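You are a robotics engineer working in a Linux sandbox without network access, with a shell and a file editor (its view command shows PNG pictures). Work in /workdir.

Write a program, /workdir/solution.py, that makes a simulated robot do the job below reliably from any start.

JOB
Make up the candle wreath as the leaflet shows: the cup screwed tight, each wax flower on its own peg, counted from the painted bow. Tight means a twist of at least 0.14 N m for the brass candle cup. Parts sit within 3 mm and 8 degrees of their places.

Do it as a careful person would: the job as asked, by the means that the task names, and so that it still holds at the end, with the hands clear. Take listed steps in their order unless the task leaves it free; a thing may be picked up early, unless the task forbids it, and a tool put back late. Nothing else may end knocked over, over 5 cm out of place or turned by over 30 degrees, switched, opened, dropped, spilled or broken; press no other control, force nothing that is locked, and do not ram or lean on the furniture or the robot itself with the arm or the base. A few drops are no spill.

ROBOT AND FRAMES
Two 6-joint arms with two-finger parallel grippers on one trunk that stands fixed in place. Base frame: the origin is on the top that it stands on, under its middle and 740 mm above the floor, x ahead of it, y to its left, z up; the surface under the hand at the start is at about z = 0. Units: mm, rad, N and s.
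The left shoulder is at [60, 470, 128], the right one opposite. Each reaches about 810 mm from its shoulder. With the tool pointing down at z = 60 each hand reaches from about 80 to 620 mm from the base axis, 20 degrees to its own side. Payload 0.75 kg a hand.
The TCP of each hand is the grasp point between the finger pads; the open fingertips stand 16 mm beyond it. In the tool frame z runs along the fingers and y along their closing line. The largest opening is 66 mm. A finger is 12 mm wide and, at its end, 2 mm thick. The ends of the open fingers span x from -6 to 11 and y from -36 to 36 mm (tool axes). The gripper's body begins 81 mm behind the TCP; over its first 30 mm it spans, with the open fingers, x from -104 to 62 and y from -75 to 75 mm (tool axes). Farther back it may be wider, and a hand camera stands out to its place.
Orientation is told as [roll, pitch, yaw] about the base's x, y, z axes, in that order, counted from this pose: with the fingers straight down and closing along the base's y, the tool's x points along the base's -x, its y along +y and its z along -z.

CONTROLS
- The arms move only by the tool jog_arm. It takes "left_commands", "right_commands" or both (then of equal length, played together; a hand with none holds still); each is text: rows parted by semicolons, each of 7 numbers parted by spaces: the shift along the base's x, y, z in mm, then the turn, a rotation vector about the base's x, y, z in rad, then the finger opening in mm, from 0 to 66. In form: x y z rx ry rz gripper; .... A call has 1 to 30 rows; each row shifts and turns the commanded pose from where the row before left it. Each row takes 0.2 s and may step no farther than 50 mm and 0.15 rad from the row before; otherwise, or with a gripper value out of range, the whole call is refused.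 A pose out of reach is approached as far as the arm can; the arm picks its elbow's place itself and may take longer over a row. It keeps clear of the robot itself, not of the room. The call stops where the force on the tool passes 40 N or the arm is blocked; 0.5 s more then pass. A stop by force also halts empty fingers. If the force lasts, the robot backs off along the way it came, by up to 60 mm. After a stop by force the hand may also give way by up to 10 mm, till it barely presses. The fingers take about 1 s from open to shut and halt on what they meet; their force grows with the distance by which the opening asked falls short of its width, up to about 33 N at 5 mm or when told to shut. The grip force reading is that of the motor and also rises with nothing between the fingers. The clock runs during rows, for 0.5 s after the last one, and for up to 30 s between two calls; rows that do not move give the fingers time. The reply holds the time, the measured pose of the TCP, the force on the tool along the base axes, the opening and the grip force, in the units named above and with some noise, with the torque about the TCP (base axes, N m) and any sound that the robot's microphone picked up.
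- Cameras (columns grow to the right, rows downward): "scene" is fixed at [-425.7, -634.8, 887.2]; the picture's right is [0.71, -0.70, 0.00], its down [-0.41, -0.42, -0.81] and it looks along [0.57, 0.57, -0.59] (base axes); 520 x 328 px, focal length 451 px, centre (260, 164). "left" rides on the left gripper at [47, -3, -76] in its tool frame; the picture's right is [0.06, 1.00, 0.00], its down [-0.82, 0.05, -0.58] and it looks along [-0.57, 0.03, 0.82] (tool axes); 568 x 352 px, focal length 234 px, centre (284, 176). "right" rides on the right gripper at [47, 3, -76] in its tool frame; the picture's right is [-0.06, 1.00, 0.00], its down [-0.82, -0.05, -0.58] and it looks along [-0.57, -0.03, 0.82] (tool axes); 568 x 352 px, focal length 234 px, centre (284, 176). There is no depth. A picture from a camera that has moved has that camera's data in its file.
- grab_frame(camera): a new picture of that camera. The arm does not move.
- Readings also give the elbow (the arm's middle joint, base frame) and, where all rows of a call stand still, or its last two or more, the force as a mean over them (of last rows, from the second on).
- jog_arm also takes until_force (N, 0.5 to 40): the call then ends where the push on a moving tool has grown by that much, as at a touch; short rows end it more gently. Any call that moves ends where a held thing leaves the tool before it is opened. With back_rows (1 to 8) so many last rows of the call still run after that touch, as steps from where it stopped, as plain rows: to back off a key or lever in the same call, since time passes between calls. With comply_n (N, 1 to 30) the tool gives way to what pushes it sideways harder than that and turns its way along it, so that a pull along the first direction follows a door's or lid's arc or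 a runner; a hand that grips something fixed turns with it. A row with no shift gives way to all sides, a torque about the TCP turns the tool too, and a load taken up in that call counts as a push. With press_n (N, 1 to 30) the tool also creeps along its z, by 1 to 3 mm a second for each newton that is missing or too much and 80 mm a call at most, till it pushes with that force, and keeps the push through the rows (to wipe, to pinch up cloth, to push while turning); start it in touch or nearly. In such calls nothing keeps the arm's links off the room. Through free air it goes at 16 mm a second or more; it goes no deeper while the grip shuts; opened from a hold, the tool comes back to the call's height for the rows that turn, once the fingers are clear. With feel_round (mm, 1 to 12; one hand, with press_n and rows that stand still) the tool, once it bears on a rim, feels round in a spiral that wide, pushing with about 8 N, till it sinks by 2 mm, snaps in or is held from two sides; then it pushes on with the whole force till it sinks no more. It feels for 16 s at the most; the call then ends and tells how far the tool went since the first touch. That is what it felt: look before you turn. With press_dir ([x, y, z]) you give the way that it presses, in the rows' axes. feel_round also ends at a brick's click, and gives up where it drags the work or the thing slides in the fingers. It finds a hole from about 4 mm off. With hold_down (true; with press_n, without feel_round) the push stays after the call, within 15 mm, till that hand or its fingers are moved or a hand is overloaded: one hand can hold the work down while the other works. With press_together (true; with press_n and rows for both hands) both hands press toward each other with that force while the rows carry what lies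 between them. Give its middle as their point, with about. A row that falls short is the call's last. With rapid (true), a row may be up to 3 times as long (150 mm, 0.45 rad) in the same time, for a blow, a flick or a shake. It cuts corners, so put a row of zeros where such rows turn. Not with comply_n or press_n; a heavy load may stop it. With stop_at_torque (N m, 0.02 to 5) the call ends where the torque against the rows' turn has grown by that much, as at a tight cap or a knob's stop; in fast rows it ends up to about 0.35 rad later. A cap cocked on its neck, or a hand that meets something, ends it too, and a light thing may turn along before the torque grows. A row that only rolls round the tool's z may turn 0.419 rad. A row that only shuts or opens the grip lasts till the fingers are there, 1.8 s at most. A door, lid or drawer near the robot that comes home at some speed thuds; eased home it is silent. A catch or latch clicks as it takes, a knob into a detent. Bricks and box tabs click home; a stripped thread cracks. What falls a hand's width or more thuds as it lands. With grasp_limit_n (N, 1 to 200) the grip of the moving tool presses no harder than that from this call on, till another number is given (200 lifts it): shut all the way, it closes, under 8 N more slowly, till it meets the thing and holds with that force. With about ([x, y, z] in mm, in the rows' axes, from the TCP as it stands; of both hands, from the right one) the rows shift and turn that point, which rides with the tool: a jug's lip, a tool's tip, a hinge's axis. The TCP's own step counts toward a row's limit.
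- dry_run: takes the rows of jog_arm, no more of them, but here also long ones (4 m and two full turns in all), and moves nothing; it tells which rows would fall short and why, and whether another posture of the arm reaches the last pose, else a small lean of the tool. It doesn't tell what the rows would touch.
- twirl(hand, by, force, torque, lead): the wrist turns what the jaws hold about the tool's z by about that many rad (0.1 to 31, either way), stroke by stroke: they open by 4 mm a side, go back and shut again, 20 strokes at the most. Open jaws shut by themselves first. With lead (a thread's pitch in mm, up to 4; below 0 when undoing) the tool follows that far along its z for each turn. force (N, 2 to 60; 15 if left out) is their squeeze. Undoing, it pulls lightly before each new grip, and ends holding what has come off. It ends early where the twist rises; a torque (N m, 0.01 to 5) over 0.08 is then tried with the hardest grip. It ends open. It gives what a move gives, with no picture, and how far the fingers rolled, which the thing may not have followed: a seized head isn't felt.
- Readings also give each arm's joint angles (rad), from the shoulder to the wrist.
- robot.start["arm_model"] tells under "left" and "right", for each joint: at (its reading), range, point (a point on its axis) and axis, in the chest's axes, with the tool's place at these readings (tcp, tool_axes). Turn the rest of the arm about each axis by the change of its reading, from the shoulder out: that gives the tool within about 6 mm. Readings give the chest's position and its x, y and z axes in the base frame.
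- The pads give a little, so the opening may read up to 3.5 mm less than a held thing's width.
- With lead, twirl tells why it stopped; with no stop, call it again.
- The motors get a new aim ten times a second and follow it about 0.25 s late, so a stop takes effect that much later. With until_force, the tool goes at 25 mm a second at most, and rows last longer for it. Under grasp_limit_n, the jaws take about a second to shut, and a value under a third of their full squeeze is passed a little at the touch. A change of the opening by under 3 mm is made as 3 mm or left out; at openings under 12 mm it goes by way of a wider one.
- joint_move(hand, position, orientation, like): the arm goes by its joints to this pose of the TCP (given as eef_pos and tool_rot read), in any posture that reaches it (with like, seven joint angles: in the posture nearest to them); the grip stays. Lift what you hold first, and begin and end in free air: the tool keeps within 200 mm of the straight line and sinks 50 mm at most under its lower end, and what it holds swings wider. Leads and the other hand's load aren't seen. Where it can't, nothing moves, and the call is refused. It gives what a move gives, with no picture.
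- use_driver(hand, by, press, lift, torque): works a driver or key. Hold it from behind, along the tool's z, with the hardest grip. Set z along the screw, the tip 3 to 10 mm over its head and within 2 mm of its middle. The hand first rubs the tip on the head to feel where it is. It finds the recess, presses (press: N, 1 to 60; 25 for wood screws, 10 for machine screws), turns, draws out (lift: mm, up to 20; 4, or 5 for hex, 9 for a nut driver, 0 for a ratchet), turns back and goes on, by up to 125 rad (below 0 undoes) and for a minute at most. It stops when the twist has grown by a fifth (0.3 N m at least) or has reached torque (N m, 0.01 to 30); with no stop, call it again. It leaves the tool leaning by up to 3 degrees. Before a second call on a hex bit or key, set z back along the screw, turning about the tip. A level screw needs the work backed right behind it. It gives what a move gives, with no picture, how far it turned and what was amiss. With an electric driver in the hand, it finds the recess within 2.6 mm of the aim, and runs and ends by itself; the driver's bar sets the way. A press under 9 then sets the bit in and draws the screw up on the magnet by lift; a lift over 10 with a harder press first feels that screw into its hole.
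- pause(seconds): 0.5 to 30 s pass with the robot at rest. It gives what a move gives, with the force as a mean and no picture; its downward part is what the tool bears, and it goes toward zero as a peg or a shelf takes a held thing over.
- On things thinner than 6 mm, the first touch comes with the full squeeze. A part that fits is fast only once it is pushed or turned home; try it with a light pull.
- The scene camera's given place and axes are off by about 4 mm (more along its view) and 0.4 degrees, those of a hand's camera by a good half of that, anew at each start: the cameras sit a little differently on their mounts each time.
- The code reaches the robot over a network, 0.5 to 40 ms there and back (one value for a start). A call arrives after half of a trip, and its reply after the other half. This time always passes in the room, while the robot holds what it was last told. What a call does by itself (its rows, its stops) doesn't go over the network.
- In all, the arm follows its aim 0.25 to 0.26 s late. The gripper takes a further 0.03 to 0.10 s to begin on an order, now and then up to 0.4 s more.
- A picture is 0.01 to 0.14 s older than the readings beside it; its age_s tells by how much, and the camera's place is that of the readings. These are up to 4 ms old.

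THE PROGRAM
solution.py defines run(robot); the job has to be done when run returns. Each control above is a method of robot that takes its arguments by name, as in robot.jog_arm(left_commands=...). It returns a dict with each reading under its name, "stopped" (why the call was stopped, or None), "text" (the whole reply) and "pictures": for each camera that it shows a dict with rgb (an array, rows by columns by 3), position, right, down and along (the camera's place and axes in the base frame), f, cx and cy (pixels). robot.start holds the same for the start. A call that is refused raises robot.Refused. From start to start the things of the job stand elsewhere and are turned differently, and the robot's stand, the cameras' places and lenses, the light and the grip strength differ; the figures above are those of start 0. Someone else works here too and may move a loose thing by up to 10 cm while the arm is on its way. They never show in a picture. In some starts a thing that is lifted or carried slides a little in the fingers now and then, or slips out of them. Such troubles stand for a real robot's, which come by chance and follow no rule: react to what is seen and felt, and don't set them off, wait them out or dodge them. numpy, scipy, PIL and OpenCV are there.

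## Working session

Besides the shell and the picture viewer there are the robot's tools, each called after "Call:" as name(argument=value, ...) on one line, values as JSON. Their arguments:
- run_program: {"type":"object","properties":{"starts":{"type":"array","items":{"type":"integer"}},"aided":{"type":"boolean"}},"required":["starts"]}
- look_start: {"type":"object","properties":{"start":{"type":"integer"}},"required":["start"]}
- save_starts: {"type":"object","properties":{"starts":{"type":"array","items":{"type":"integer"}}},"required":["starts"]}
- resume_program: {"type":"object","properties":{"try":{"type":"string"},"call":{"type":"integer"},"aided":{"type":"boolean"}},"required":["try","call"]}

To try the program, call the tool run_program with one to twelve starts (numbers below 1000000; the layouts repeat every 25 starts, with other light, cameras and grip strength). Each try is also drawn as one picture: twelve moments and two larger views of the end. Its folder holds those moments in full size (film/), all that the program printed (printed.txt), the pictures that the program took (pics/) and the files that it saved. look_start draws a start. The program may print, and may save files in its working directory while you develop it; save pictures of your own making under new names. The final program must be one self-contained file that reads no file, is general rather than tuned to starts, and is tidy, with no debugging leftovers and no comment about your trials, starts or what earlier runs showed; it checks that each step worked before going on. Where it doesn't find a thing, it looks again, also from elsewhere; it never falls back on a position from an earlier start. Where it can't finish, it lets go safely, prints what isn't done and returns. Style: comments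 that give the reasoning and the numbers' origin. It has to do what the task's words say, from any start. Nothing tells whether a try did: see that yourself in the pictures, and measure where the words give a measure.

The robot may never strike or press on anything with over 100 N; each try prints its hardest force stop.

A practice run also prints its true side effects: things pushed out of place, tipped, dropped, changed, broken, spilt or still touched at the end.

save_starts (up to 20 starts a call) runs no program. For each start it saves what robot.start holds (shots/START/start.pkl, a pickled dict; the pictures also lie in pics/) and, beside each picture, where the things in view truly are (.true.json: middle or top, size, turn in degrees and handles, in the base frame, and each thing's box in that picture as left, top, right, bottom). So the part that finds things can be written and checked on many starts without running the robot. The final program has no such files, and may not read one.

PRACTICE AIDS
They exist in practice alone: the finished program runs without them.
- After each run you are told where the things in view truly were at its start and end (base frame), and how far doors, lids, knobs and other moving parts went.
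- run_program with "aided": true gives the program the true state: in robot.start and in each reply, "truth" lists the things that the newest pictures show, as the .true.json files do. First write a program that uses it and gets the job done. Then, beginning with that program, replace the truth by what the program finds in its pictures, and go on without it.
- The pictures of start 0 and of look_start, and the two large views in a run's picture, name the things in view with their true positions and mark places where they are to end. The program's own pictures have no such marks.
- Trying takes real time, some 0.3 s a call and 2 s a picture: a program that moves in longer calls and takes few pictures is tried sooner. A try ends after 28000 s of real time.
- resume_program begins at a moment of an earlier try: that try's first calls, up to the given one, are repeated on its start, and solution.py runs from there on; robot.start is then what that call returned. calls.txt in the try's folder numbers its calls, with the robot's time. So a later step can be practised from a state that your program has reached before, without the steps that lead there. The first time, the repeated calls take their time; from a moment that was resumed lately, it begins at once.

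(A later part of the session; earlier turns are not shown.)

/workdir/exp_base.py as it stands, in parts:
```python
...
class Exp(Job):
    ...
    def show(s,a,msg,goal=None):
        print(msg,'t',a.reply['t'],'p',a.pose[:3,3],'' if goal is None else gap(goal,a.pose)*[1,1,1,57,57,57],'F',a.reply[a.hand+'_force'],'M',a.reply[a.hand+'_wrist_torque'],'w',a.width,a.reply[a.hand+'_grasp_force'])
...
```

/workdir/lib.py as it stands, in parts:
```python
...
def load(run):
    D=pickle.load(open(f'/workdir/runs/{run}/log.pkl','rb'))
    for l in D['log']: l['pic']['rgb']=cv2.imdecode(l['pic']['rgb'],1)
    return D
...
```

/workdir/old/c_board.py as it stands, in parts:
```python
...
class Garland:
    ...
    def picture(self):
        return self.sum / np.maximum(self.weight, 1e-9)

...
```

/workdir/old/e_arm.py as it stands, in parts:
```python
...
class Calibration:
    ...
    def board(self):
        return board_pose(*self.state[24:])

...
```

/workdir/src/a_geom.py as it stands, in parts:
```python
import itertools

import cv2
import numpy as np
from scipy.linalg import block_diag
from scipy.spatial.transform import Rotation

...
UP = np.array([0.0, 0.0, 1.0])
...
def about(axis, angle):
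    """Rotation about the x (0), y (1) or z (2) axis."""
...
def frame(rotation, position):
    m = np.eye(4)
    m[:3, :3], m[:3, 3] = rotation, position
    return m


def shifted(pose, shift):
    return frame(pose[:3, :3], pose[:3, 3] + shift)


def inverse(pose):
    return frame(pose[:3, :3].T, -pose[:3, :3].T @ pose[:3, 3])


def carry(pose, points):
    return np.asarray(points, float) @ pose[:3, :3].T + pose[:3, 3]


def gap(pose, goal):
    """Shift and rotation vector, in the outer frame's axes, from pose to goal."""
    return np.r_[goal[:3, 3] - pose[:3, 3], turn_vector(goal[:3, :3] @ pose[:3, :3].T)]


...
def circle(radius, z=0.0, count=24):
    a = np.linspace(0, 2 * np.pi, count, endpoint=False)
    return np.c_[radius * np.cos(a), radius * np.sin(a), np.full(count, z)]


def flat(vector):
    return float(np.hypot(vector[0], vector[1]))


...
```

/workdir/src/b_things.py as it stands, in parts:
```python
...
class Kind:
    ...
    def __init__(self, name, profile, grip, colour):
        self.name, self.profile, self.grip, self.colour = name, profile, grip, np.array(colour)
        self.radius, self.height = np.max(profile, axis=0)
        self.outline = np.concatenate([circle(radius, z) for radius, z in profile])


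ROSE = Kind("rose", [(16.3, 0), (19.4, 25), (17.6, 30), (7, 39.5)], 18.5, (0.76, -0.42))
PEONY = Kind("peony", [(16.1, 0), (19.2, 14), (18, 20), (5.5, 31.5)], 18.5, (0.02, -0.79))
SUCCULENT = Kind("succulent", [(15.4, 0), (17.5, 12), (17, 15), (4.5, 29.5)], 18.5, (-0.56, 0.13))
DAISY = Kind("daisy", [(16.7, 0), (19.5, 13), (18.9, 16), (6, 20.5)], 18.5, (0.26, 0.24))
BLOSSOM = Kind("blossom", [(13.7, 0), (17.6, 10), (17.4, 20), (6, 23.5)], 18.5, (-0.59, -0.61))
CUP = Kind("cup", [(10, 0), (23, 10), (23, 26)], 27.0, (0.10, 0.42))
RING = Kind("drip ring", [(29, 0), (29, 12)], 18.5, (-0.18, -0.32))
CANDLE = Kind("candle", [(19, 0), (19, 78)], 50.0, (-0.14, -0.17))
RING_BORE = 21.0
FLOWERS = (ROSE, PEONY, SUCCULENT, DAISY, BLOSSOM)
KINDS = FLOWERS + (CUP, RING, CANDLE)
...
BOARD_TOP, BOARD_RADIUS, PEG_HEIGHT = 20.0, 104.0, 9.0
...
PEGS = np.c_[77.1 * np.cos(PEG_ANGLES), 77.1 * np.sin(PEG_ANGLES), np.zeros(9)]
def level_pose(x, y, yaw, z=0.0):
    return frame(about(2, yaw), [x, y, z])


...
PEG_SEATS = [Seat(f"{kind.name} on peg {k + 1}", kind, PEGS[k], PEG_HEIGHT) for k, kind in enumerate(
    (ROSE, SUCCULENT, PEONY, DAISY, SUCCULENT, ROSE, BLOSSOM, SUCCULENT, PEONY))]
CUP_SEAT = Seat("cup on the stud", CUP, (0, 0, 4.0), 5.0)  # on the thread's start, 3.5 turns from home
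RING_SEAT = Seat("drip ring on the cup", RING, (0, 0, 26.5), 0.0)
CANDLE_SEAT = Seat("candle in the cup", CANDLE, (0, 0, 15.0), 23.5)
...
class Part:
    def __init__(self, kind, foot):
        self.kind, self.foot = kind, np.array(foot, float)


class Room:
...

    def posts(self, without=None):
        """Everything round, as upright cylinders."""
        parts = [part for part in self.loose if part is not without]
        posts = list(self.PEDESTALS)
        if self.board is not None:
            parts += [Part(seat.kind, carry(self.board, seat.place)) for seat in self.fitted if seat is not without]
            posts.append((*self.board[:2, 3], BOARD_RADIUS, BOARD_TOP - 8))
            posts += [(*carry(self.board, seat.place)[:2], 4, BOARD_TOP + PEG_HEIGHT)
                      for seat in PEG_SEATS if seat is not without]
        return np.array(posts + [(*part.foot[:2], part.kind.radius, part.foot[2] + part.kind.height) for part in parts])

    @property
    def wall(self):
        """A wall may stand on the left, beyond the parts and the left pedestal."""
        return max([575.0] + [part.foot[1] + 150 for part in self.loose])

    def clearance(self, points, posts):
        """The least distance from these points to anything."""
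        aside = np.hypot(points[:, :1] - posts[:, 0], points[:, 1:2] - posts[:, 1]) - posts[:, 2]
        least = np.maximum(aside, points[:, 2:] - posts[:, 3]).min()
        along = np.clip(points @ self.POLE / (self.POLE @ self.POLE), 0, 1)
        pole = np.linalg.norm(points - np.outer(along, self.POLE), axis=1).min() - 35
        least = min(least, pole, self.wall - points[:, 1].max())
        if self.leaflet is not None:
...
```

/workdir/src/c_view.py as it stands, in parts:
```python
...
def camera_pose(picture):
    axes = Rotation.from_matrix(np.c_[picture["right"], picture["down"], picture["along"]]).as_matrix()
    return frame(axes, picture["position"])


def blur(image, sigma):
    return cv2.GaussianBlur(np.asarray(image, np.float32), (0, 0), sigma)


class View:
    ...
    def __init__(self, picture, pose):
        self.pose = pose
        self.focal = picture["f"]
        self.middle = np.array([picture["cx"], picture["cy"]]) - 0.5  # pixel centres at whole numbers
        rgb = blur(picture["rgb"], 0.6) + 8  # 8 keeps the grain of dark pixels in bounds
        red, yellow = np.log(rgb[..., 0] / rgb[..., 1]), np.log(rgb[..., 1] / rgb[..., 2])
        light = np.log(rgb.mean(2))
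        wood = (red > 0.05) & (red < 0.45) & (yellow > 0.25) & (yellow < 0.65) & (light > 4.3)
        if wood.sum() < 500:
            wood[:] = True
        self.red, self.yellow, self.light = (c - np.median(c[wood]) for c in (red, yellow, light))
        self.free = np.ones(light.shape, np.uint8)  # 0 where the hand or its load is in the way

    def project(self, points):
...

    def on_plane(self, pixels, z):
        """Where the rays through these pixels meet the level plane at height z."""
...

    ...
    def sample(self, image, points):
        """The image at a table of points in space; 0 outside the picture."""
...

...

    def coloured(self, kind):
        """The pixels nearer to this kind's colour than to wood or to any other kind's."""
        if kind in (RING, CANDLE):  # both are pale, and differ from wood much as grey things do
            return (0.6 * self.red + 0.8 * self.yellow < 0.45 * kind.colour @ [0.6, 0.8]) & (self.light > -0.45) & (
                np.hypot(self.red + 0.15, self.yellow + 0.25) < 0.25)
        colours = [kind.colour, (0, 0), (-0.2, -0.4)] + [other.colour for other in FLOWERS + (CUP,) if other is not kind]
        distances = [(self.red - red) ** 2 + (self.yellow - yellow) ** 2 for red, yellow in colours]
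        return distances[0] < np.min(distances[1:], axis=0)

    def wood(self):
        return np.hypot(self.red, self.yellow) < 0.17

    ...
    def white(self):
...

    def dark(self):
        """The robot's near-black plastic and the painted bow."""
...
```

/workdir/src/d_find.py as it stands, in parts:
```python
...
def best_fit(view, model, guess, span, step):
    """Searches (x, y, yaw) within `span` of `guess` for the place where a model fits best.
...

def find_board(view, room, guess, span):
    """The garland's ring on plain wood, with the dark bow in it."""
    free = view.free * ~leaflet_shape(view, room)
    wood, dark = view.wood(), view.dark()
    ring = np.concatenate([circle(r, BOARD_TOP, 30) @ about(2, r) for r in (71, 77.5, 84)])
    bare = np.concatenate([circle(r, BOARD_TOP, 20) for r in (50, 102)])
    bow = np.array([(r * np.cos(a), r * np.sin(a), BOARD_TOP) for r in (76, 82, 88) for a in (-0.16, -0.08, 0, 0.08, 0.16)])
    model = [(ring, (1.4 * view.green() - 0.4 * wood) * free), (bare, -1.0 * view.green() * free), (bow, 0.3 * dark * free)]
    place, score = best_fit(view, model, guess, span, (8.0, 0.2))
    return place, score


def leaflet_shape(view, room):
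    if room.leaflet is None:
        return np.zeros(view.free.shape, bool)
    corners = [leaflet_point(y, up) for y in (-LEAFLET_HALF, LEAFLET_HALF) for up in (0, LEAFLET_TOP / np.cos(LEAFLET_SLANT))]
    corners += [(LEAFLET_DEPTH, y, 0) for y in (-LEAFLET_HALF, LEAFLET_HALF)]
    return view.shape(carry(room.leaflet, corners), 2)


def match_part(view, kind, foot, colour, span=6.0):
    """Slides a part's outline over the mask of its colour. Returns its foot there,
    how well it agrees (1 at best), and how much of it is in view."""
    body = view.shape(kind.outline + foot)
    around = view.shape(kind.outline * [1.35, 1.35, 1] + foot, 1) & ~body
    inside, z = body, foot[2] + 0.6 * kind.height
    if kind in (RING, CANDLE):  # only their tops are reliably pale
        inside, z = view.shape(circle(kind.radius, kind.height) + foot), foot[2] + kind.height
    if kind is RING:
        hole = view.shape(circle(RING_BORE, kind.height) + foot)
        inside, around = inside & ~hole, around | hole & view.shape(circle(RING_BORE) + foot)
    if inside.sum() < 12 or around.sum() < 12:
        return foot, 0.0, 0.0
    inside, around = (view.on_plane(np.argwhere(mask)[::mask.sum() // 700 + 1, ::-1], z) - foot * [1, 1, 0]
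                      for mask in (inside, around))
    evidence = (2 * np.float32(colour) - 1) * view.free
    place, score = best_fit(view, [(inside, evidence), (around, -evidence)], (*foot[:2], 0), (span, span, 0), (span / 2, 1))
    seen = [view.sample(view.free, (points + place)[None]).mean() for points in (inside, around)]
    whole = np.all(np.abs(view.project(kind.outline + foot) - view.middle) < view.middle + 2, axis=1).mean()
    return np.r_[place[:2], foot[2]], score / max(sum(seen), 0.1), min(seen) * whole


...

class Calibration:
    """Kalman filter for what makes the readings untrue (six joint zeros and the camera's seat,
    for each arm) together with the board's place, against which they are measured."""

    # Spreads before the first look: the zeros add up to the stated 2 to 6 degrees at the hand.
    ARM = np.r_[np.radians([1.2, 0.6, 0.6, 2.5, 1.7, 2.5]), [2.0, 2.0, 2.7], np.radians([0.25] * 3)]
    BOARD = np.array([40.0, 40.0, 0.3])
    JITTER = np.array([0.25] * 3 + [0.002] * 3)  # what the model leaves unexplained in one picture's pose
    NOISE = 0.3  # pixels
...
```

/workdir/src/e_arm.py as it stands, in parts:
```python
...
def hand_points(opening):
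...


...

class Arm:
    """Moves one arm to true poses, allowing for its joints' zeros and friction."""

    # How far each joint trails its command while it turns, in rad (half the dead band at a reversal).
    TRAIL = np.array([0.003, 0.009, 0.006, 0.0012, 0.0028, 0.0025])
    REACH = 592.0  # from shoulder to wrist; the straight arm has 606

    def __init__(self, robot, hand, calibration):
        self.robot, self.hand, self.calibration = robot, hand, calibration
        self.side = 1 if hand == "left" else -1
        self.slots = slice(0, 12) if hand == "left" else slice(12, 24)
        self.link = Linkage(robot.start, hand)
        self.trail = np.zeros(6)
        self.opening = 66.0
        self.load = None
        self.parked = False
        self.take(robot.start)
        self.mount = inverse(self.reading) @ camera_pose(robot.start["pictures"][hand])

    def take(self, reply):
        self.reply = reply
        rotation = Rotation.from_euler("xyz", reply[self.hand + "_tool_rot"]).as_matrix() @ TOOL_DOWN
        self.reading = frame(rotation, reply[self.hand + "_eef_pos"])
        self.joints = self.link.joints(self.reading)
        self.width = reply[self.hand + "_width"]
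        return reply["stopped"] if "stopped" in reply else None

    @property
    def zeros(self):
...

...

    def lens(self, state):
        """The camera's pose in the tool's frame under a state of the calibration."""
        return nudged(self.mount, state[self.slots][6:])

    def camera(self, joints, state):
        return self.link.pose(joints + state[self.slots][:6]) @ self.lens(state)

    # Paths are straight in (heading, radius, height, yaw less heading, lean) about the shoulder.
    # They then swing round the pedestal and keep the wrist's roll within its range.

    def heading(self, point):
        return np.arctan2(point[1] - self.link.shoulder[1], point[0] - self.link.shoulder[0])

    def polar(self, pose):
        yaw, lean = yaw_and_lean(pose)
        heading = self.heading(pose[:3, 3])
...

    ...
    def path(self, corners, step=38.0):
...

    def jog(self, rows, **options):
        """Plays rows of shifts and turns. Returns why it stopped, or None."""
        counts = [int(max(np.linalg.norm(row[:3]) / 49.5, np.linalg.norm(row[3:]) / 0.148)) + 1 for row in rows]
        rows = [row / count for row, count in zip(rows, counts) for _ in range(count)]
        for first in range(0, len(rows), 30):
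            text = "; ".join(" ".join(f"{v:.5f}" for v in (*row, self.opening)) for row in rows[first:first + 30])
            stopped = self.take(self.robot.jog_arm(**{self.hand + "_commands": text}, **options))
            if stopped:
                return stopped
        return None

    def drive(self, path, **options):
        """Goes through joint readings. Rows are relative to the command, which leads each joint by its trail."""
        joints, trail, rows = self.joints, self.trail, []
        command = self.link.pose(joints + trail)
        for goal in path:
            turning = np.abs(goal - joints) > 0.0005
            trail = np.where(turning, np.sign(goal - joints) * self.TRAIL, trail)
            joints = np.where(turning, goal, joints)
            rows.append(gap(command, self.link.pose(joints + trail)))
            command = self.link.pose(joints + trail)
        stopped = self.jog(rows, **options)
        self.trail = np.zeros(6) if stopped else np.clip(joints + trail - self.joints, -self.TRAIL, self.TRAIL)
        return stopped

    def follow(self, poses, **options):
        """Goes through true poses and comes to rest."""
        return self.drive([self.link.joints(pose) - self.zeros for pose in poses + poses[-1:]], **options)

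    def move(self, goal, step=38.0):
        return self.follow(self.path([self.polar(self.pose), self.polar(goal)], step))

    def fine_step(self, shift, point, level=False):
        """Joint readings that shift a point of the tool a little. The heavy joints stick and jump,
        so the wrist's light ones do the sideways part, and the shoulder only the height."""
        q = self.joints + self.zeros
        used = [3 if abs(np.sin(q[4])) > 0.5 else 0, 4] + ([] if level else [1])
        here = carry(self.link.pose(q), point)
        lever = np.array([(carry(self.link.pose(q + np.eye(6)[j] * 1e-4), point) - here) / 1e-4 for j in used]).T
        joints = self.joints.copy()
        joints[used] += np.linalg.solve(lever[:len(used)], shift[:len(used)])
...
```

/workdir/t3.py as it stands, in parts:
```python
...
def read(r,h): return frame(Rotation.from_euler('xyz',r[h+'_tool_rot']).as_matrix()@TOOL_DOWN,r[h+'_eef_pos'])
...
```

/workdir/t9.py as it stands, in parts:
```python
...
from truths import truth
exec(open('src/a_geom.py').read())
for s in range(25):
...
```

View /workdir/v/a.png

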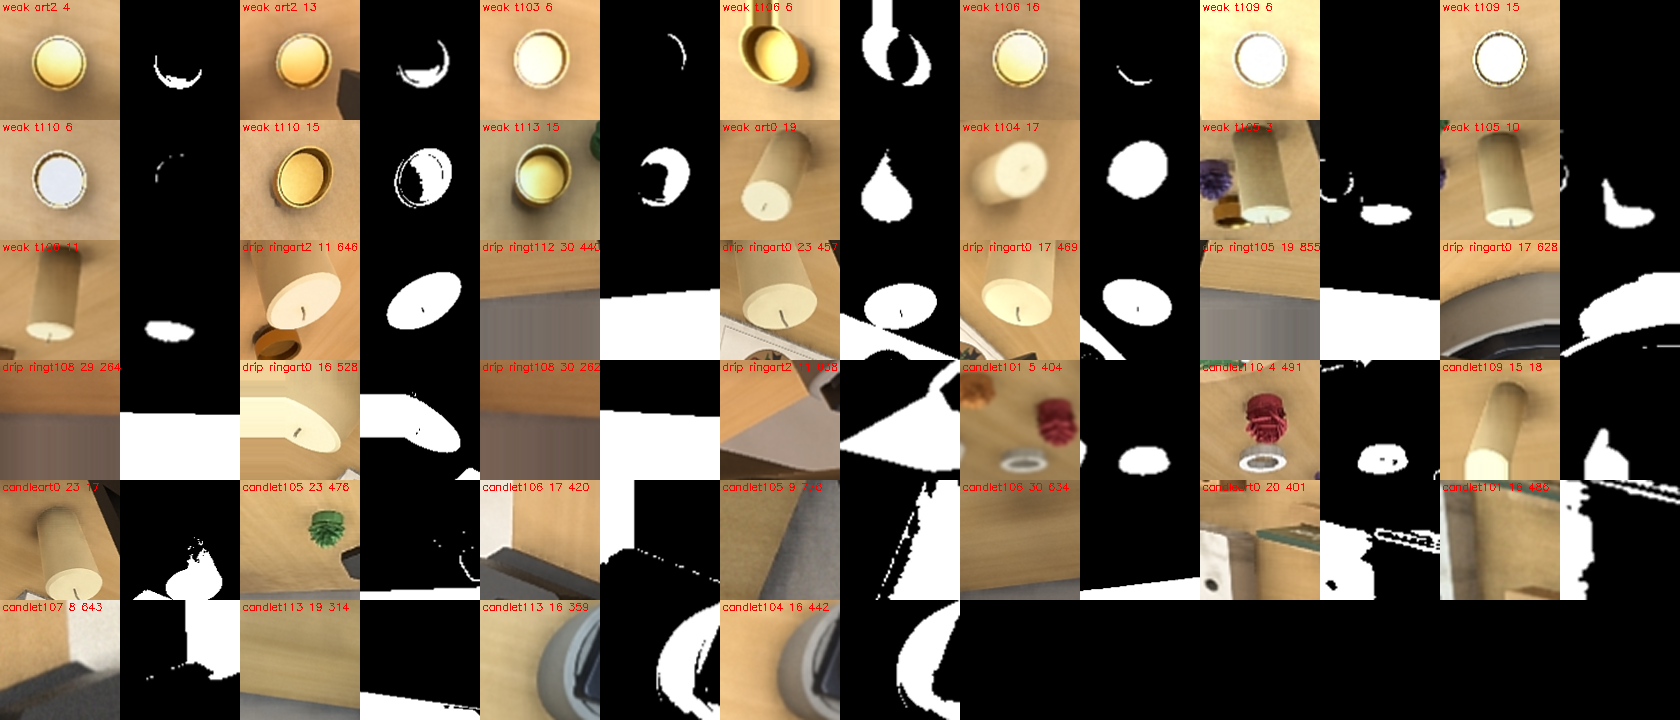

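```bash
cd /workdir && cp -r src old/src_0800 && python3 - <<'E'
s=open('src/b_things.py').read()
s=s.replace('''        self.outline = np.concatenate([circle(radius, z) for radius, z in profile])
''','''        self.outline = np.concatenate([circle(radius, z) for radius, z in profile])
        self.opening = min(66.0, 2 * self.radius + 20)
        self.face = self.height * (0.6 if len(profile) == 4 else 1.0)  # the height of what shows from above
''')
s=s.replace('18.5, (0.76','20.0, (0.76').replace('18.5, (0.02','20.0, (0.02').replace('18.5, (-0.56','20.0, (-0.56').replace('18.5, (0.26','20.0, (0.26').replace('18.5, (-0.59','20.0, (-0.59').replace('18.5, (-0.18','19.5, (-0.18')
s=s.replace('''    def __init__(self, kind, foot):
        self.kind, self.foot = kind, np.array(foot, float)
''','''    """A loose part. Its credit grows with each picture that shows it, and falls with each that should."""

    def __init__(self, kind, foot, credit=1.0):
        self.kind, self.foot, self.credit = kind, np.array(foot, float), credit
''')
s=s.replace('''    def posts(self, without=None):''','''    def foot(self, seat):
        return carry(self.board, seat.place)

    def posts(self, without=None):''')
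s=s.replace("Part(seat.kind, carry(self.board, seat.place))","Part(seat.kind, self.foot(seat))").replace("(*carry(self.board, seat.place)[:2], 4,","(*self.foot(seat)[:2], 4,")
open('src/b_things.py','w').write(s)

s=open('src/c_view.py').read()
s=s.replace('''        self.free = np.ones(''','''        self.colours = {}
        self.free = np.ones(''')
a=s.index('    def coloured'); b=s.index('    def wood')
s=s[:a]+'''    def slant(self, point):
        """How far from straight down the camera sees this point, in rad."""
        return np.arctan2(flat(point - self.pose[:3, 3]), self.pose[2, 3] - point[2])

    def coloured(self, kind):
        """The pixels nearer to this kind's colour than to wood, to grey or to any other kind's."""
        if kind in (RING, CANDLE):  # both are pale, and differ from wood much as grey things do
            return (0.6 * self.red + 0.8 * self.yellow < 0.45 * kind.colour @ [0.6, 0.8]) & (self.light > -0.45) & (
                np.hypot(self.red + 0.15, self.yellow + 0.25) < 0.25)
        return self.nearest == KINDS.index(kind)

    @cached_property
    def nearest(self):
        colours = [kind.colour for kind in FLOWERS + (CUP,)] + [(0, 0), (-0.2, -0.4)]
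        return np.argmin([(self.red - red) ** 2 + (self.yellow - yellow) ** 2 for red, yellow in colours], axis=0)

    @cached_property
    def edges(self):
        """Strength of the edges in brightness and colour, levelled off so that faint ones count too."""
        squares = sum(cv2.Sobel(blur(c, 0.6), cv2.CV_32F, dx, 1 - dx) ** 2
                      for c in (self.light, self.red, self.yellow) for dx in (0, 1))
        return np.log1p(np.sqrt(squares) / 0.3)

'''+s[b:]
s=s.replace("        self.colours = {}\n","")
open('src/c_view.py','w').write(s)
s=open('src/a_geom.py').read()
s=s.replace("import itertools\n","import itertools\nfrom functools import cached_property\n").replace("from scipy.linalg import block_diag\n","")
open('src/a_geom.py','w').write(s)

s=open('src/d_find.py').read()
a=s.index('def find_board'); b=s.index('def leaflet_shape')
s=s[:a]+'''def find_board(view, room, guess, span):
    """The garland's ring on plain wood, with the dark bow, the bare pegs and the parts fitted so far.
    Returns (x, y, yaw), how well it agrees (1 at best), and how much of it is in view."""
    free = np.float32(view.free * ~leaflet_shape(view, room))
    wood, green = view.wood(), view.green()
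    ring = np.concatenate([circle(r, 0, 30) @ about(2, r) for r in (71, 77.5, 84)])
    bow = np.array([(r * np.cos(a), r * np.sin(a), 0) for r in (76, 82, 88) for a in (-0.16, -0.08, 0, 0.08, 0.16)])
    bare = np.concatenate([circle(r, 0, 20) for r in (50, 102)])
    marks = [(bow, 0.3, view.dark())]
    for seat in PEG_SEATS + [CUP_SEAT]:
        if seat in room.fitted:
            ring = ring[np.linalg.norm(ring - seat.place, axis=1) > 24]
            marks.append((circle(seat.kind.radius - 3, seat.kind.face, 12) + seat.place, 0.15, view.coloured(seat.kind)))
    if len(ring):
        marks.append((ring, len(ring) / 90, 1.4 * green - 0.4 * wood))
    model = [(points + UP * BOARD_TOP, np.float32(weight * evidence * free)) for points, weight, evidence in marks]
    place, score = best_fit(view, model + [(bare + UP * BOARD_TOP, -free * green)], guess, span, (8.0, 0.1))
    seen = [view.sample(free, carry(level_pose(*place, BOARD_TOP), points)[None]).mean() for points, _, _ in marks]
    weights = [weight for _, weight, _ in marks]
    return place, score / max(np.dot(weights, seen), 0.2), np.average(seen, weights=weights)


'''+s[b:]
a=s.index('def match_part'); b=s.index('class Calibration')
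s=s[:a]+'''def match_part(view, kind, foot, span=6.0):
    """Slides a part's outline over the mask of its colour. Returns its foot there,
    how well it agrees (1 at best), and how much of it is in view."""
    inside = body = view.shape(kind.outline + foot)
    around = view.shape(kind.outline * [1.35, 1.35, 1] + foot, 1) & ~body
    if kind in (RING, CANDLE):  # only their tops are reliably pale
        inside = view.shape(circle(kind.radius, kind.height) + foot)
    if kind is RING:
        hole = view.shape(circle(RING_BORE, kind.height) + foot)
        inside, around = inside & ~hole, around | hole & view.shape(circle(RING_BORE) + foot)
    if inside.sum() < 12 or around.sum() < 12:
        return foot, 0.0, 0.0
    evidence = (2 * np.float32(view.coloured(kind)) - 1) * view.free
    model = [(view.on_plane(np.argwhere(mask)[::mask.sum() // 700 + 1, ::-1], foot[2] + kind.face) - foot * [1, 1, 0], image)
             for mask, image in ((inside, evidence), (around, -evidence))]
    place, _ = best_fit(view, model, (*foot[:2], 0), (span, span, 0), (span / 2, 1))
    agreed, seen = np.array([[view.sample(i, (points + place)[None]).mean() for i in (image, view.free)] for points, image in model]).T
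    whole = np.all(np.abs(view.project(kind.outline + foot) - view.middle) < view.middle + 2, axis=1).mean()
    return np.r_[place[:2], foot[2]], np.mean(agreed / np.maximum(seen, 0.1)), seen[0] * whole


def find_parts(view, kind, z=0.0):
    """The feet of the parts of this kind that clearly stand at height z in this view."""
    _, _, stats, middles = cv2.connectedComponentsWithStats(np.uint8(view.coloured(kind)) * view.free)
    feet = []
    for area, middle in zip(stats[1:, cv2.CC_STAT_AREA], view.on_plane(middles[1:], z + kind.face)):
        if plain_sight(view, middle) and 0.2 < area / (np.pi * (kind.radius * view.scale(middle)) ** 2) < 4:
            foot = match_part(view, kind, np.r_[middle[:2], z], 16.0)[0]
            foot, agreement, share = match_part(view, kind, foot)
            # Wall, floor and marble are pale too, but don't have wood all round.
            if share > 0.6 and agreement > (0.8 if kind in (RING, CANDLE) else 0.6):
                feet.append(foot)
    return feet


def plain_sight(view, point):
    """Near and steep enough for a part to show its shape: 20 pixels across, within 50 degrees."""
    return view.scale(point) > 0.5 and view.slant(point) < 0.87


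def find_posts(view, mask, points, sizes, gate):
    """Which of these pegs or studs show within `gate` mm, as blobs of a size in mm^2. Returns numbers and pixels."""
    count, labels, stats, middles = cv2.connectedComponentsWithStats(np.uint8(mask), connectivity=4)
    cut = np.r_[0, labels[view.free == 0], labels[[0, -1]].ravel(), labels[:, [0, -1]].ravel()]
    whole = np.setdiff1d(np.arange(count), cut)
    numbers, pixels = [], []
    for k, (at, scale) in enumerate(zip(view.project(points), view.scale(points))):
        size = stats[whole, cv2.CC_STAT_AREA] / scale**2
        miss = np.where((size > sizes[0]) & (size < sizes[1]), np.linalg.norm(middles[whole] - at, axis=1) / scale, np.inf)
        if miss.min(initial=np.inf) < gate:
            numbers.append(k)
            pixels.append(middles[whole[miss.argmin()]])
    return np.array(numbers, int), np.array(pixels).reshape(-1, 2)


PEG_MIDDLE = 4.3  # the height of the middle of a chamfered peg's outline
PEG_MIDDLES = PEGS + UP * PEG_MIDDLE


def find_pegs(view, board, gate):
    return find_posts(view, view.white(), carry(board, PEG_MIDDLES), (35, 170), gate)  # a peg shows 50 to 110 mm^2


def find_seat(view, board, seat):
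    """The seat's place, measured on the peg, stud or cup itself; None if that doesn't show."""
    place = carry(board, seat.place)
    if seat in (RING_SEAT, CANDLE_SEAT):
        foot, agreement = measure_part(view, CUP, board[:3, 3] + UP * 0.5)
        return np.r_[foot[:2], place[2]] if agreement > 0.0 else None
    mask, sizes = (~view.wood(), (12, 90)) if seat is CUP_SEAT else (view.white(), (35, 170))
    _, pixels = find_posts(view, mask, np.array([[*place[:2], BOARD_TOP + PEG_MIDDLE]]), sizes, 12)
    return np.r_[view.on_plane(pixels[0], BOARD_TOP + PEG_MIDDLE)[:2], place[2]] if len(pixels) else None


def measure_part(view, kind, foot):
    """The foot of a part that is known to a few mm, from a close view, and the agreement."""
    foot = match_part(view, kind, foot, 8.0)[0]
    return match_part(view, kind, foot, 2.0)[:2]


'''+s[b:]
open('src/d_find.py','w').write(s)

s=open('src/e_arm.py').read()
s=s.replace('''class Arm:
''','''class Setback(Exception):
    """A step didn't work. The job then makes the hand safe, looks again and tries anew."""


class Load:
    """A part in the fingers: where its foot is in the tool's frame, and the lean at which it is upright."""

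    def __init__(self, kind, lean, face, view):
        self.kind, self.lean, self.view = kind, lean, view
        axes = tool_pose([0, 0, 0], 0, lean)[:3, :3].T
        self.foot = face - axes[:, 2] * kind.face
        self.outline = carry(frame(axes, self.foot), kind.outline)

    def tool_pose(self, foot, yaw):
        pose = tool_pose(foot, yaw, self.lean)
        return shifted(pose, -pose[:3, :3] @ self.foot)


class Arm:
''')
s=s.replace('''        self.mount = inverse(self.reading) @ camera_pose(robot.start["pictures"][hand])
''','''        self.picture = robot.start["pictures"][hand]
        self.mount = inverse(self.reading) @ camera_pose(self.picture)
''')
s=s.replace('''        return reply["stopped"] if "stopped" in reply else None
''','')
s=s.replace('''    def lens(self, state):''','''    @property
    def shape(self):
        return np.r_[hand_points(self.width), self.load.outline] if self.load else hand_points(self.width)

    def lens(self, state):''')
s=s.replace('''    # Paths are straight in''','''    def lookout(self, pose, target, rise, row):
        """The pose `rise` mm higher, shifted so that the target shows in this row of the picture's middle."""
        camera = shifted(pose, UP * rise) @ self.lens(self.calibration.state)
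        ray = camera[:3, :3] @ [0, (row - self.picture["cy"]) / self.picture["f"], 1]
        return shifted(pose, UP * rise + target - camera[:3, 3] - ray * (target[2] - camera[2, 3]) / ray[2])

    # Paths are straight in''')
a=s.index('    def jog(')
s=s[:a]+'''    def jog(self, rows, **options):
        """Plays rows of shifts and turns. A stop is a setback."""
        counts = [int(max(np.linalg.norm(row[:3]) / 49.5, np.linalg.norm(row[3:]) / 0.148)) + 1 for row in rows]
        rows = [row / count for row, count in zip(rows, counts) for _ in range(count)]
        for first in range(0, len(rows), 30):
            text = "; ".join(" ".join(f"{v:.5f}" for v in (*row, self.opening)) for row in rows[first:first + 30])
            self.take(self.robot.jog_arm(**{self.hand + "_commands": text}, **options))
            if self.reply["stopped"]:
                self.trail = np.zeros(6)  # a stop puts the command where the arm is
                raise Setback(self.reply["stopped"])

    def drive(self, path, **options):
        """Goes through joint readings. Rows are relative to the command, which leads each joint by its trail.
        Returns what the joints still owe beyond that."""
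        joints, trail, rows = self.joints, self.trail, []
        command = self.link.pose(joints + trail)
        for goal in path:
            turning = np.abs(goal - joints) > 0.0005
            trail = np.where(turning, np.sign(goal - joints) * self.TRAIL, trail)
            joints = np.where(turning, goal, joints)
            rows.append(gap(command, self.link.pose(joints + trail)))
            command = self.link.pose(joints + trail)
        self.jog(rows, **options)
        self.trail = np.clip(joints + trail - self.joints, -self.TRAIL, self.TRAIL)
        return joints + trail - self.joints - self.trail

    def follow(self, poses):
        """Goes through true poses and comes to rest."""
        self.drive([self.link.joints(pose) - self.zeros for pose in poses + poses[-1:]] or [self.joints])

    def move(self, *goals, step=20.0):
        self.follow(self.path([self.polar(pose) for pose in (self.pose,) + goals], step))

    def fine_step(self, joints, shift, point, level=False):
        """Joint readings that shift a point of the tool a little. The heavy joints stick and jump,
        so the wrist's light ones do the sideways part, and the shoulder only the height."""
        q = joints + self.zeros
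        used = [3 if abs(np.sin(q[4])) > 0.5 else 0, 4] + ([] if level else [1])
        here = carry(self.link.pose(q), point)
        lever = np.array([(carry(self.link.pose(q + np.eye(6)[j] * 1e-4), point) - here) / 1e-4 for j in used]).T
        joints = joints.copy()
        joints[used] += np.linalg.solve(lever[:len(used)], shift[:len(used)])
        return joints

    def hover(self, goal, point, height):
        """The pose from which fine steps straight down by `height` end at the goal."""
        joints = self.link.joints(goal) - self.zeros
        for _ in range(8):
            joints = self.fine_step(joints, UP * height / 8, point)
        return self.link.pose(joints + self.zeros)

    def settle(self, goal, point=(0, 0, 0), tolerance=0.5, height=1.5):
        """Corrects until a point of the tool is that near its goal, sideways and in height."""
        for _ in range(12):
            miss = carry(goal, point) - carry(self.pose, point)
            if flat(miss) > 4 or abs(miss[2]) > 12 or np.linalg.norm(gap(self.pose, goal)[3:]) > 0.035:
                self.move(goal)
            elif flat(miss) > tolerance or abs(miss[2]) > height:
                self.drive([self.fine_step(self.joints, miss, point, level=abs(miss[2]) < height)])
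            else:
                return
        if flat(miss) > 3 * tolerance or abs(miss[2]) > 3 * height:
            raise Setback("the arm doesn't come to rest where it should")

    def lower(self, goal, point, entry, push):
        """Lowers a point of the tool until it bears, then takes the push off again. The arm gives about
        0.75 N for each mm it is held back, so `push` mm of that tell a touch. Returns the height over the goal."""
        owed, held_back = np.zeros(6), 0.0
        miss = carry(goal, point) - carry(self.pose, point)
        for _ in range(30):
            free = -miss[2] > entry + 1 and held_back < 4  # once in touch, a correction would drag the work
            owed += self.drive([self.fine_step(self.joints, np.r_[miss[:2] * free, -3.0], point)])
            before, miss = miss, carry(goal, point) - carry(self.pose, point)
            held_back += 3.0 - (miss[2] - before[2])
            if held_back > push or miss[2] > 8:
                break
        self.jog([gap(self.link.pose(self.joints + owed), self.link.pose(self.joints))])
        return -miss[2]

    def grip(self, opening):
        self.opening = opening
        self.jog([np.zeros(6)])
'''
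open('src/e_arm.py','w').write(s)
E
grep -n "stopped" -r runs/012_start101/printed.txt | head -3; grep -h "   #" runs/012_start1*/printed.txt | cut -c1-260 | head -5; ls old; grep -n "press_n\|stop_at" -r old/*.py runs/010_start7/*.py runs/009_start7/*.py 2>/dev/null | head; ls runs/009_start7; tail -30 runs/009_start7/printed.txt | cut -c1-250
```

```text
   # 33 jog_arm 62.0 None ['right hand out of reach, approached as far as the arm can: row 11 (row 11: joint 5 at its end (1 is at the shoulder); short by 4.0 mm and 0.052 rad)']
   # 33 jog_arm 64.8 None ['right hand out of reach, approached as far as the arm can: row 19 (row 19: joint 5 at its end (1 is at the shoulder); short by 4.0 mm and 0.052 rad)']
   # 33 jog_arm 61.9 None ['right hand out of reach, approached as far as the arm can: row 13 (row 13: joint 5 at its end (1 is at the shoulder); short by 4.0 mm and 0.052 rad)']
a_geom.py
b_view.py
c_board.py
e_arm.py
src_0800
runs/010_start7/solution.py:585:            st=roll(1.75,.3,stop_at_torque=.1); x.show(a,f'stroke {stroke} {k}',G); x.view(a,'cup tw'); x.tell('cup','board')
runs/010_start7/solution.py:591:    a.jog([np.zeros(6)]*8,press_n=10,press_dir=[0,0,-1]); x.show(a,'pressed',G)
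calls.txt
film
film.png
log.pkl
pics
printed.txt
solution.py
 [ 82.2   3.    3.    3.    3.    3.    3.    3.8  20.7   6.    3.8   1.7   9.5   1.6  -1.2  -2.1   0.2   0.2   0. ]
 [ 83.    0.    0.    0.   -0.    0.    0.   -1.2  13.8   5.5   4.6  -3.2   5.    2.   -0.7  -2.2   0.2   0.2  -0.1]
 [ 83.7  -3.   -3.   -3.   -3.   -3.   -3.   -2.7  14.3   1.6  -2.1  -3.8  -0.9   0.3   0.3  -3.7   0.2   0.1  -0. ]
 [ 84.5  -6.   -6.   -6.   -6.   -6.   -6.   -5.8  11.6  -0.7  -2.8  -9.6  -1.7   1.1  -0.4  -4.1   0.2   0.2  -0.1]
 [ 85.2  -9.   -9.   -9.   -9.   -9.   -9.   -7.9  11.3  -5.7  -8.6 -10.3  -1.4   0.3   0.4  -3.1   0.1  -0.   -0. ]
 [ 85.9 -12.  -12.  -12.  -12.  -12.  -12.   -9.8   4.   -8.   -9.6 -13.7  -0.9   0.6  -0.9  -2.7   0.2   0.1  -0.1]
 [ 86.7 -15.  -15.  -15.  -15.  -15.  -15.  -13.4   2.1 -11.  -12.7 -15.3 -12.1   0.    0.3  -3.6   0.1   0.   -0.1]
 [ 87.4 -18.  -18.  -18.  -18.  -18.  -18.  -17.1  -3.3 -14.4 -16.6 -17.4 -13.2   1.7  -0.7  -3.    0.1   0.2   0. ]
 [ 88.4 -18.  -18.  -18.  -18.  -18.  -18.  -16.5  -4.1 -14.4 -17.9 -19.1 -13.    2.3   0.1  -2.8   0.1   0.2  -0. ]
 [ 89.9 -18.  -18.  -18.  -18.  -18.  -18.  -17.3  -4.3 -14.4 -17.2 -20.8 -14.1   1.7  -0.5  -1.2   0.1   0.2   0. ]
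 [ 93.5 -18.  -18.  -18.  -18.  -18.  -18.  -17.9  -5.  -16.5 -16.4 -20.  -14.9   2.   -1.1  -2.5   0.1   0.2   0. ]
 [ 94.2 -15.  -15.  -15.  -15.  -15.  -15.  -18.3  -5.5 -16.2 -13.9 -20.  -16.3  -0.7   0.1  -2.9  -0.1  -0.2   0. ]
 [ 94.9 -12.  -12.  -12.  -12.  -12.  -12.  -17.   -4.8 -17.5  -9.9 -18.1 -14.7  -0.2  -0.3  -0.7  -0.2  -0.1   0. ]
 [ 95.7  -9.   -9.   -9.   -9.   -9.   -9.  -15.7  -4.7 -17.7  -7.6 -15.  -13.4   1.    0.1   0.3  -0.2  -0.1   0. ]
 [ 96.4  -6.   -6.   -6.   -6.   -6.   -6.  -11.9  -5.  -15.2  -7.2 -15.9  -7.8   1.7  -1.2   2.3  -0.1  -0.2  -0. ]
 [ 97.2  -3.   -3.   -3.   -3.   -3.   -3.  -10.   -5.8 -11.5  -2.9 -12.1  -5.7   1.   -1.8   1.5  -0.1  -0.2  -0. ]
 [ 98.    0.    0.    0.   -0.    0.    0.   -6.9  -1.9  -7.4  -1.3  -2.7  -1.4  -1.4   0.8   0.9  -0.2  -0.2   0.1]
 [ 98.7   3.    3.    3.    3.    3.    3.   -1.5  -1.5  -2.9  -2.1  -2.6   2.3   1.8  -1.2   2.8   0.    0.2   0. ]
 [ 99.4   6.    6.    6.    6.    6.    6.    1.7   1.   -2.    5.5  -1.6   2.5  -0.2  -0.8   2.1  -0.1  -0.1   0. ]
 [100.2   9.    9.    9.    9.    9.    9.    5.5   8.1  -0.7   6.    4.9   6.2   0.    0.2   1.   -0.2  -0.2   0.1]
 [100.9  12.   12.   12.   12.   12.   12.    8.3   9.6   1.9  11.7   4.5  13.7   1.9  -0.4   2.   -0.2  -0.2   0.1]
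 [101.6  -9.   -9.   -9.   -9.   -9.   -9.   -7.8   9.5  -6.5  -5.2  -4.6  -2.7  -0.1   0.5  -3.2   0.2   0.2  -0. ]
 [102.7  -9.   -9.   -9.   -9.   -9.   -9.   -7.4   9.7  -8.2  -7.2  -3.7  -0.5   0.4   0.2  -2.7   0.2   0.1  -0.1]
 [105.2  -9.   -9.   -9.   -9.   -9.   -9.   -8.8   8.9 -10.1  -5.8  -4.8  -3.4   0.5   0.8  -2.1   0.1   0.1  -0. ]
 [105.9  12.   12.   12.   12.   12.   12.    5.1   8.5   4.   11.2   1.4   8.6   0.8  -1.2   1.4  -0.2  -0.2   0. ]
 [106.7  12.   12.   12.   12.   12.   12.    5.3   9.    4.2  12.    5.1   9.6  -0.2  -0.1   0.9  -0.1  -0.2   0. ]
 [107.4  12.   12.   12.   12.   12.   12.    5.4   8.7   4.9  12.    4.6   9.7  -0.7  -0.7   0.9  -0.1  -0.2  -0. ]
 [108.1 -30.  -30.  -30.  -30.  -30.  -30.  -36.4  -8.5 -32.6 -24.1 -19.5 -30.1   0.9  -0.3  -4.3   0.2   0.1  -0. ]
 [108.9 -30.  -30.  -30.  -30.  -30.  -30.  -36.7  -9.6 -33.  -23.3 -19.9 -30.7   1.   -0.3  -3.2   0.1   0.1  -0. ]
 [109.6 -30.  -30.  -30.  -30.  -30.  -30.  -36.6  -9.8 -33.7 -24.  -20.2 -30.3   1.3   0.1  -3.7   0.1   0.1  -0.1]]
```

```bash
cd /workdir && sed -n 560,600p runs/010_start7/solution.py | cut -c1-220; grep -n "stroke\|pressed\|#\|truth" runs/010_start7/printed.txt | cut -c1-230 | tail -42
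```

```text
def experiment(x):
    x.setup()
    a=x.arms['right']
    cyl=lambda r,h:np.r_[circle(r,0),circle(r,h)]
    def align(name,yaw,foot,lean=0):
        b=np.array(x.true('board')['centre']); G=tool_pose([b[0],b[1],foot-held[2,3]*-1+0],yaw,lean)
        G=tool_pose([b[0],b[1],foot+grip_z],yaw,lean)
        a.move(shifted(G,[0,0,70])); a.move(shifted(G,[0,0,6]),12); a.settle(shifted(G,[0,0,3]))
        for k in range(2):
            x.view(a,name+' hover'); t=x.true(name); b=np.array(x.true('board')['centre']); d=b-t['centre']; d[2]=foot-t['foot_top_z'][0]
            G=frame(G[:3,:3],a.pose[:3,3]+d); print('off',d,'settle',a.settle(G),a.tries)
        x.view(a,name+' hover'); x.tell(name,'board'); return G
    def lower(name,G,depths):
        for h in depths:
            g=shifted(G,[0,0,-h]); a.drive([a.joints+a.fine_step(gap(a.pose,g)[:3])]); x.show(a,f'down {h}',g); x.view(a,name+' on'); x.tell(name)
    grip_z=26; held=x.pick(a,'cup',0.4,0,grip_z)
    B=x.cal.board; head=a.heading(B[:3,3]); yaw=head+2.7
    a.move(shifted(a.pose,[0,0,30])); G=align('cup',yaw,32)
    lower('cup',G,(3,6,9,10,11))
    def roll(total,step,**o):
        n=int(np.ceil(abs(total)/step)); z=a.link.pose(a.joints+a.trail)[:3,2]; q=a.joints[5]
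        r=a.jog([np.r_[0,0,0,z*total/n]]*n,roll=True,**o); print('   rolled',round(a.joints[5]-q,3),'of',total,'q6',a.joints[5]); return r['stopped']
    for stroke in range(8):
        st=None
        for k in range(3):
            st=roll(1.75,.3,stop_at_torque=.1); x.show(a,f'stroke {stroke} {k}',G); x.view(a,'cup tw'); x.tell('cup','board')
            if st: break
        if st: break
        a.grip(60); roll(-5.25,.4); G[2,3]=48; print('settle',a.settle(G),a.tries); a.grip(0); x.show(a,'regrip',G)
    for k in range(10):
        roll(.012,.012); a.jog([np.zeros(6)]*2); x.show(a,'nudge',G); x.view(a,'cup tw'); x.tell('cup','board')
    a.jog([np.zeros(6)]*8,press_n=10,press_dir=[0,0,-1]); x.show(a,'pressed',G)
    for k in range(6):
        roll(.02,.02); a.jog([np.zeros(6)]*2); x.show(a,'nudge',G); x.view(a,'cup tw'); x.tell('cup','board')
    a.jog([np.r_[0,0,10,0,0,0]]); x.show(a,'relaxed',G)
    a.grip(66); a.move(shifted(a.pose,[0,0,70])); x.view(a,'cup done'); x.tell('cup','board')
    x.park(a)
    a=x.arms['left']
    for name,grip_z,top in (('ring',18,50),('candle',70,56)):
        x.robot.grab_frame(camera='scene'); c=np.array(x.true(name)['centre'])
        a.move(shifted(a.pose,[0,0,60]))
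153:    truth board ([320.0, -15.0, 15.0], 23.0, 0, [0.0, 29.0])
154:pressed t 187.0 p [309.93   3.31  50.09] [  7.35  -0.8    2.09   1.21  -0.45 -18.18] F [-0.7  0.6 12. ] M [-0.45, 0.32, -0.1] w 4.1 21.8
157:    truth cup ([320.0, -15.0, 34.0], 131.0, 0, [21.0, 47.0])
158:    truth board ([320.0, -15.0, 15.0], 23.0, 0, [0.0, 29.0])
161:    truth cup ([320.0, -15.0, 34.0], 130.0, 0, [21.0, 47.0])
162:    truth board ([320.0, -15.0, 15.0], 23.0, 0, [0.0, 29.0])
165:    truth cup ([320.0, -15.0, 34.0], 129.0, 0, [21.0, 47.0])
166:    truth board ([320.0, -15.0, 15.0], 23.0, 0, [0.0, 29.0])
169:    truth cup ([320.0, -15.0, 34.0], 128.0, 0, [21.0, 47.0])
170:    truth board ([320.0, -15.0, 15.0], 23.0, 0, [0.0, 29.0])
173:    truth cup ([320.0, -15.0, 34.0], 126.0, 0, [21.0, 47.0])
174:    truth board ([320.0, -15.0, 15.0], 23.0, 0, [0.0, 29.0])
177:    truth cup ([320.0, -15.0, 34.0], 126.0, 0, [21.0, 47.0])
178:    truth board ([320.0, -15.0, 15.0], 23.0, 0, [0.0, 29.0])
180:    truth cup ([319.0, -17.0, 34.0], 126.0, 0, [21.0, 47.0])
181:    truth board ([319.0, -17.0, 15.0], 23.0, 0, [0.0, 29.0])
186:    truth ring ([510.0, 382.0, 6.0], 122.0, 0, [0.0, 13.0])
188:    truth ring ([511.0, 382.0, 82.0], 122.0, 1, [76.0, 88.0])
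191:    truth ring ([320.0, -17.0, 57.0], 71.0, 0, [51.0, 63.0])
192:    truth board ([319.0, -17.0, 15.0], 23.0, 0, [0.0, 29.0])
194:    truth ring ([320.0, -17.0, 57.0], 71.0, 1, [51.0, 64.0])
196:    truth ring ([320.0, -18.0, 55.0], 71.0, 1, [49.0, 62.0])
198:    truth ring ([321.0, -18.0, 53.0], 72.0, 0, [47.0, 59.0])
199:    truth cup ([319.0, -17.0, 34.0], 125.0, 0, [21.0, 47.0])
200:    truth board ([319.0, -17.0, 15.0], 23.0, 0, [0.0, 29.0])
201:   # 258 jog_arm 241.5 None ['left hand out of reach, approached as far as the arm can: row 2 (row 2: the arm is stretched; short by 5.0 mm and 0.0 rad)']
206:    truth candle ([464.0, 51.0, 39.0], -28.0, 0, [0.0, 78.0])
207:   # 271 jog_arm 252.2 None ['left hand out of reach, approached as far as the arm can: row 2 (row 2: the arm is stretched; short by 17.0 mm and 0.0 rad)']
209:    truth candle ([463.0, 52.0, 81.0], -28.0, 0, [42.0, 120.0])
210:   # 274 jog_arm 255.4 None ['left hand out of reach, approached as far as the arm can: row 8 (row 8: the arm is stretched; short by 12.0 mm and 0.017 rad)']
213:    truth candle ([319.0, -17.0, 96.0], -9.0, 1, [56.0, 135.0])
214:    truth board ([319.0, -17.0, 15.0], 23.0, 0, [0.0, 29.0])
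216:    truth candle ([319.0, -15.0, 94.0], -9.0, 1, [55.0, 134.0])
218:    truth candle ([320.0, -16.0, 88.0], -9.0, 1, [49.0, 128.0])
220:    truth candle ([320.0, -16.0, 85.0], -9.0, 1, [45.0, 124.0])
222:    truth candle ([319.0, -16.0, 83.0], -9.0, 2, [44.0, 123.0])
224:    truth candle ([319.0, -16.0, 74.0], -9.0, 1, [35.0, 114.0])
226:    truth candle ([319.0, -16.0, 74.0], -9.0, 1, [35.0, 114.0])
228:    truth candle ([319.0, -16.0, 74.0], -9.0, 1, [35.0, 113.0])
230:    truth candle ([318.0, -16.0, 74.0], -9.0, 0, [35.0, 113.0])
231:    truth cup ([319.0, -17.0, 34.0], 126.0, 0, [21.0, 47.0])
232:    truth board ([319.0, -17.0, 15.0], 23.0, 0, [0.0, 29.0])
```

```bash
cd /workdir && grep -v "truth" runs/010_start7/printed.txt | sed -n 28,75p | cut -c1-200 | awk 'NR%2==0' | tail -22; grep -n "def show" -A2 runs/010_start7/solution.py | cut -c1-300
```

```text
regrip t 99.6 p [305.73   2.32  48.34] [ 3.16 -1.79  0.34 -0.13  0.34 -0.74] F [ 1.1 -0.7  7. ] M [-0.31, 0.13, -0.04] w 44.8 21.9
stroke 1 0 t 101.7 p [305.34   0.48  47.76] [   2.77   -3.63   -0.24   -1.68   -2.44 -100.06] F [ -6.9 -15.6   0.3] M [0.14, 0.03, 0.07] w 44.8 21.8
stroke 1 1 t 103.5 p [301.85   4.78  47.76] [ -0.73   0.66  -0.24  -2.19   6.07 158.72] F [ -5.6 -12.2  -0.2] M [0.49, -0.03, 0.06] w 44.8 22.3
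stroke 1 2 t 105.4 p [303.84   3.03  46.39] [ 1.26 -1.08 -1.61 -6.34  2.89 59.14] F [ -5.7 -11.6  -0.1] M [0.17, 0.02, 0.12] w 44.8 22.1
settle [ 0.07  0.4  -0.32  0.01  0.03 -0.03] 3
   rolled 1.751 of 1.75 q6 -0.9309442118705842
   rolled 1.767 of 1.75 q6 0.8360620012404114
   rolled 1.738 of 1.75 q6 2.573801565475949
   rolled -5.231 of -5.25 q6 -2.6438656456808385
regrip t 130.2 p [307.21   1.88  46.01] [ 4.63 -2.23 -1.99  0.24 -0.77  0.48] F [3.5 4.7 6.4] M [-0.23, 0.27, -0.03] w 44.4 21.9
stroke 3 0 t 132.9 p [306.95  -2.47  45.49] [  4.37  -6.58  -2.51  -0.47  -2.13 -98.95] F [ -6.9 -16.6   4.4] M [0.08, 0.11, 0.05] w 44.4 21.1
stroke 3 1 t 134.7 p [299.73   3.75  45.07] [ -2.85  -0.37  -2.93  -2.76   4.12 159.97] F [ -5.5 -12.3  -0.4] M [0.56, 0.06, 0.05] w 44.0 21.1
stroke 3 2 t 136.6 p [303.8    1.67  43.76] [ 1.22 -2.44 -4.24 -5.2   1.27 59.94] F [ 0.5 -1.   0.6] M [-0.16, 0.31, 0.01] w 43.7 20.3
settle [-1.91  0.21 -0.55 -0.03 -0.02  0.01] 8
   rolled 1.779 of 1.75 q6 -0.905842239794997
   rolled 1.769 of 1.75 q6 0.8630835085619666
   rolled 1.756 of 1.75 q6 2.619561248180667
   rolled -5.226 of -5.25 q6 -2.599704018937025
regrip t 166.7 p [307.64   2.08  49.97] [ 5.06 -2.03  1.97  0.11  0.02 -0.75] F [ 1.8 -2.6 22.9] M [-0.16, -0.06, -0.05] w 4.8 22.1
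   rolled 0.182 of 1.75 q6 -2.488945343242252
   rolled -0.004 of 0.012 q6 -2.493085951695444
   rolled 0.009 of 0.012 q6 -2.481730042964239
539:    def show(s,a,msg,goal=None):
540-        print(msg,'t',a.reply['t'],'p',a.pose[:3,3],'' if goal is None else gap(goal,a.pose)*[1,1,1,57,57,57],'F',a.force,'M',a.reply[a.hand+'_wrist_torque'],'w',a.width,a.reply[a.hand+'_grasp_force'])
541-    def tell(s,*names,near=None):
```

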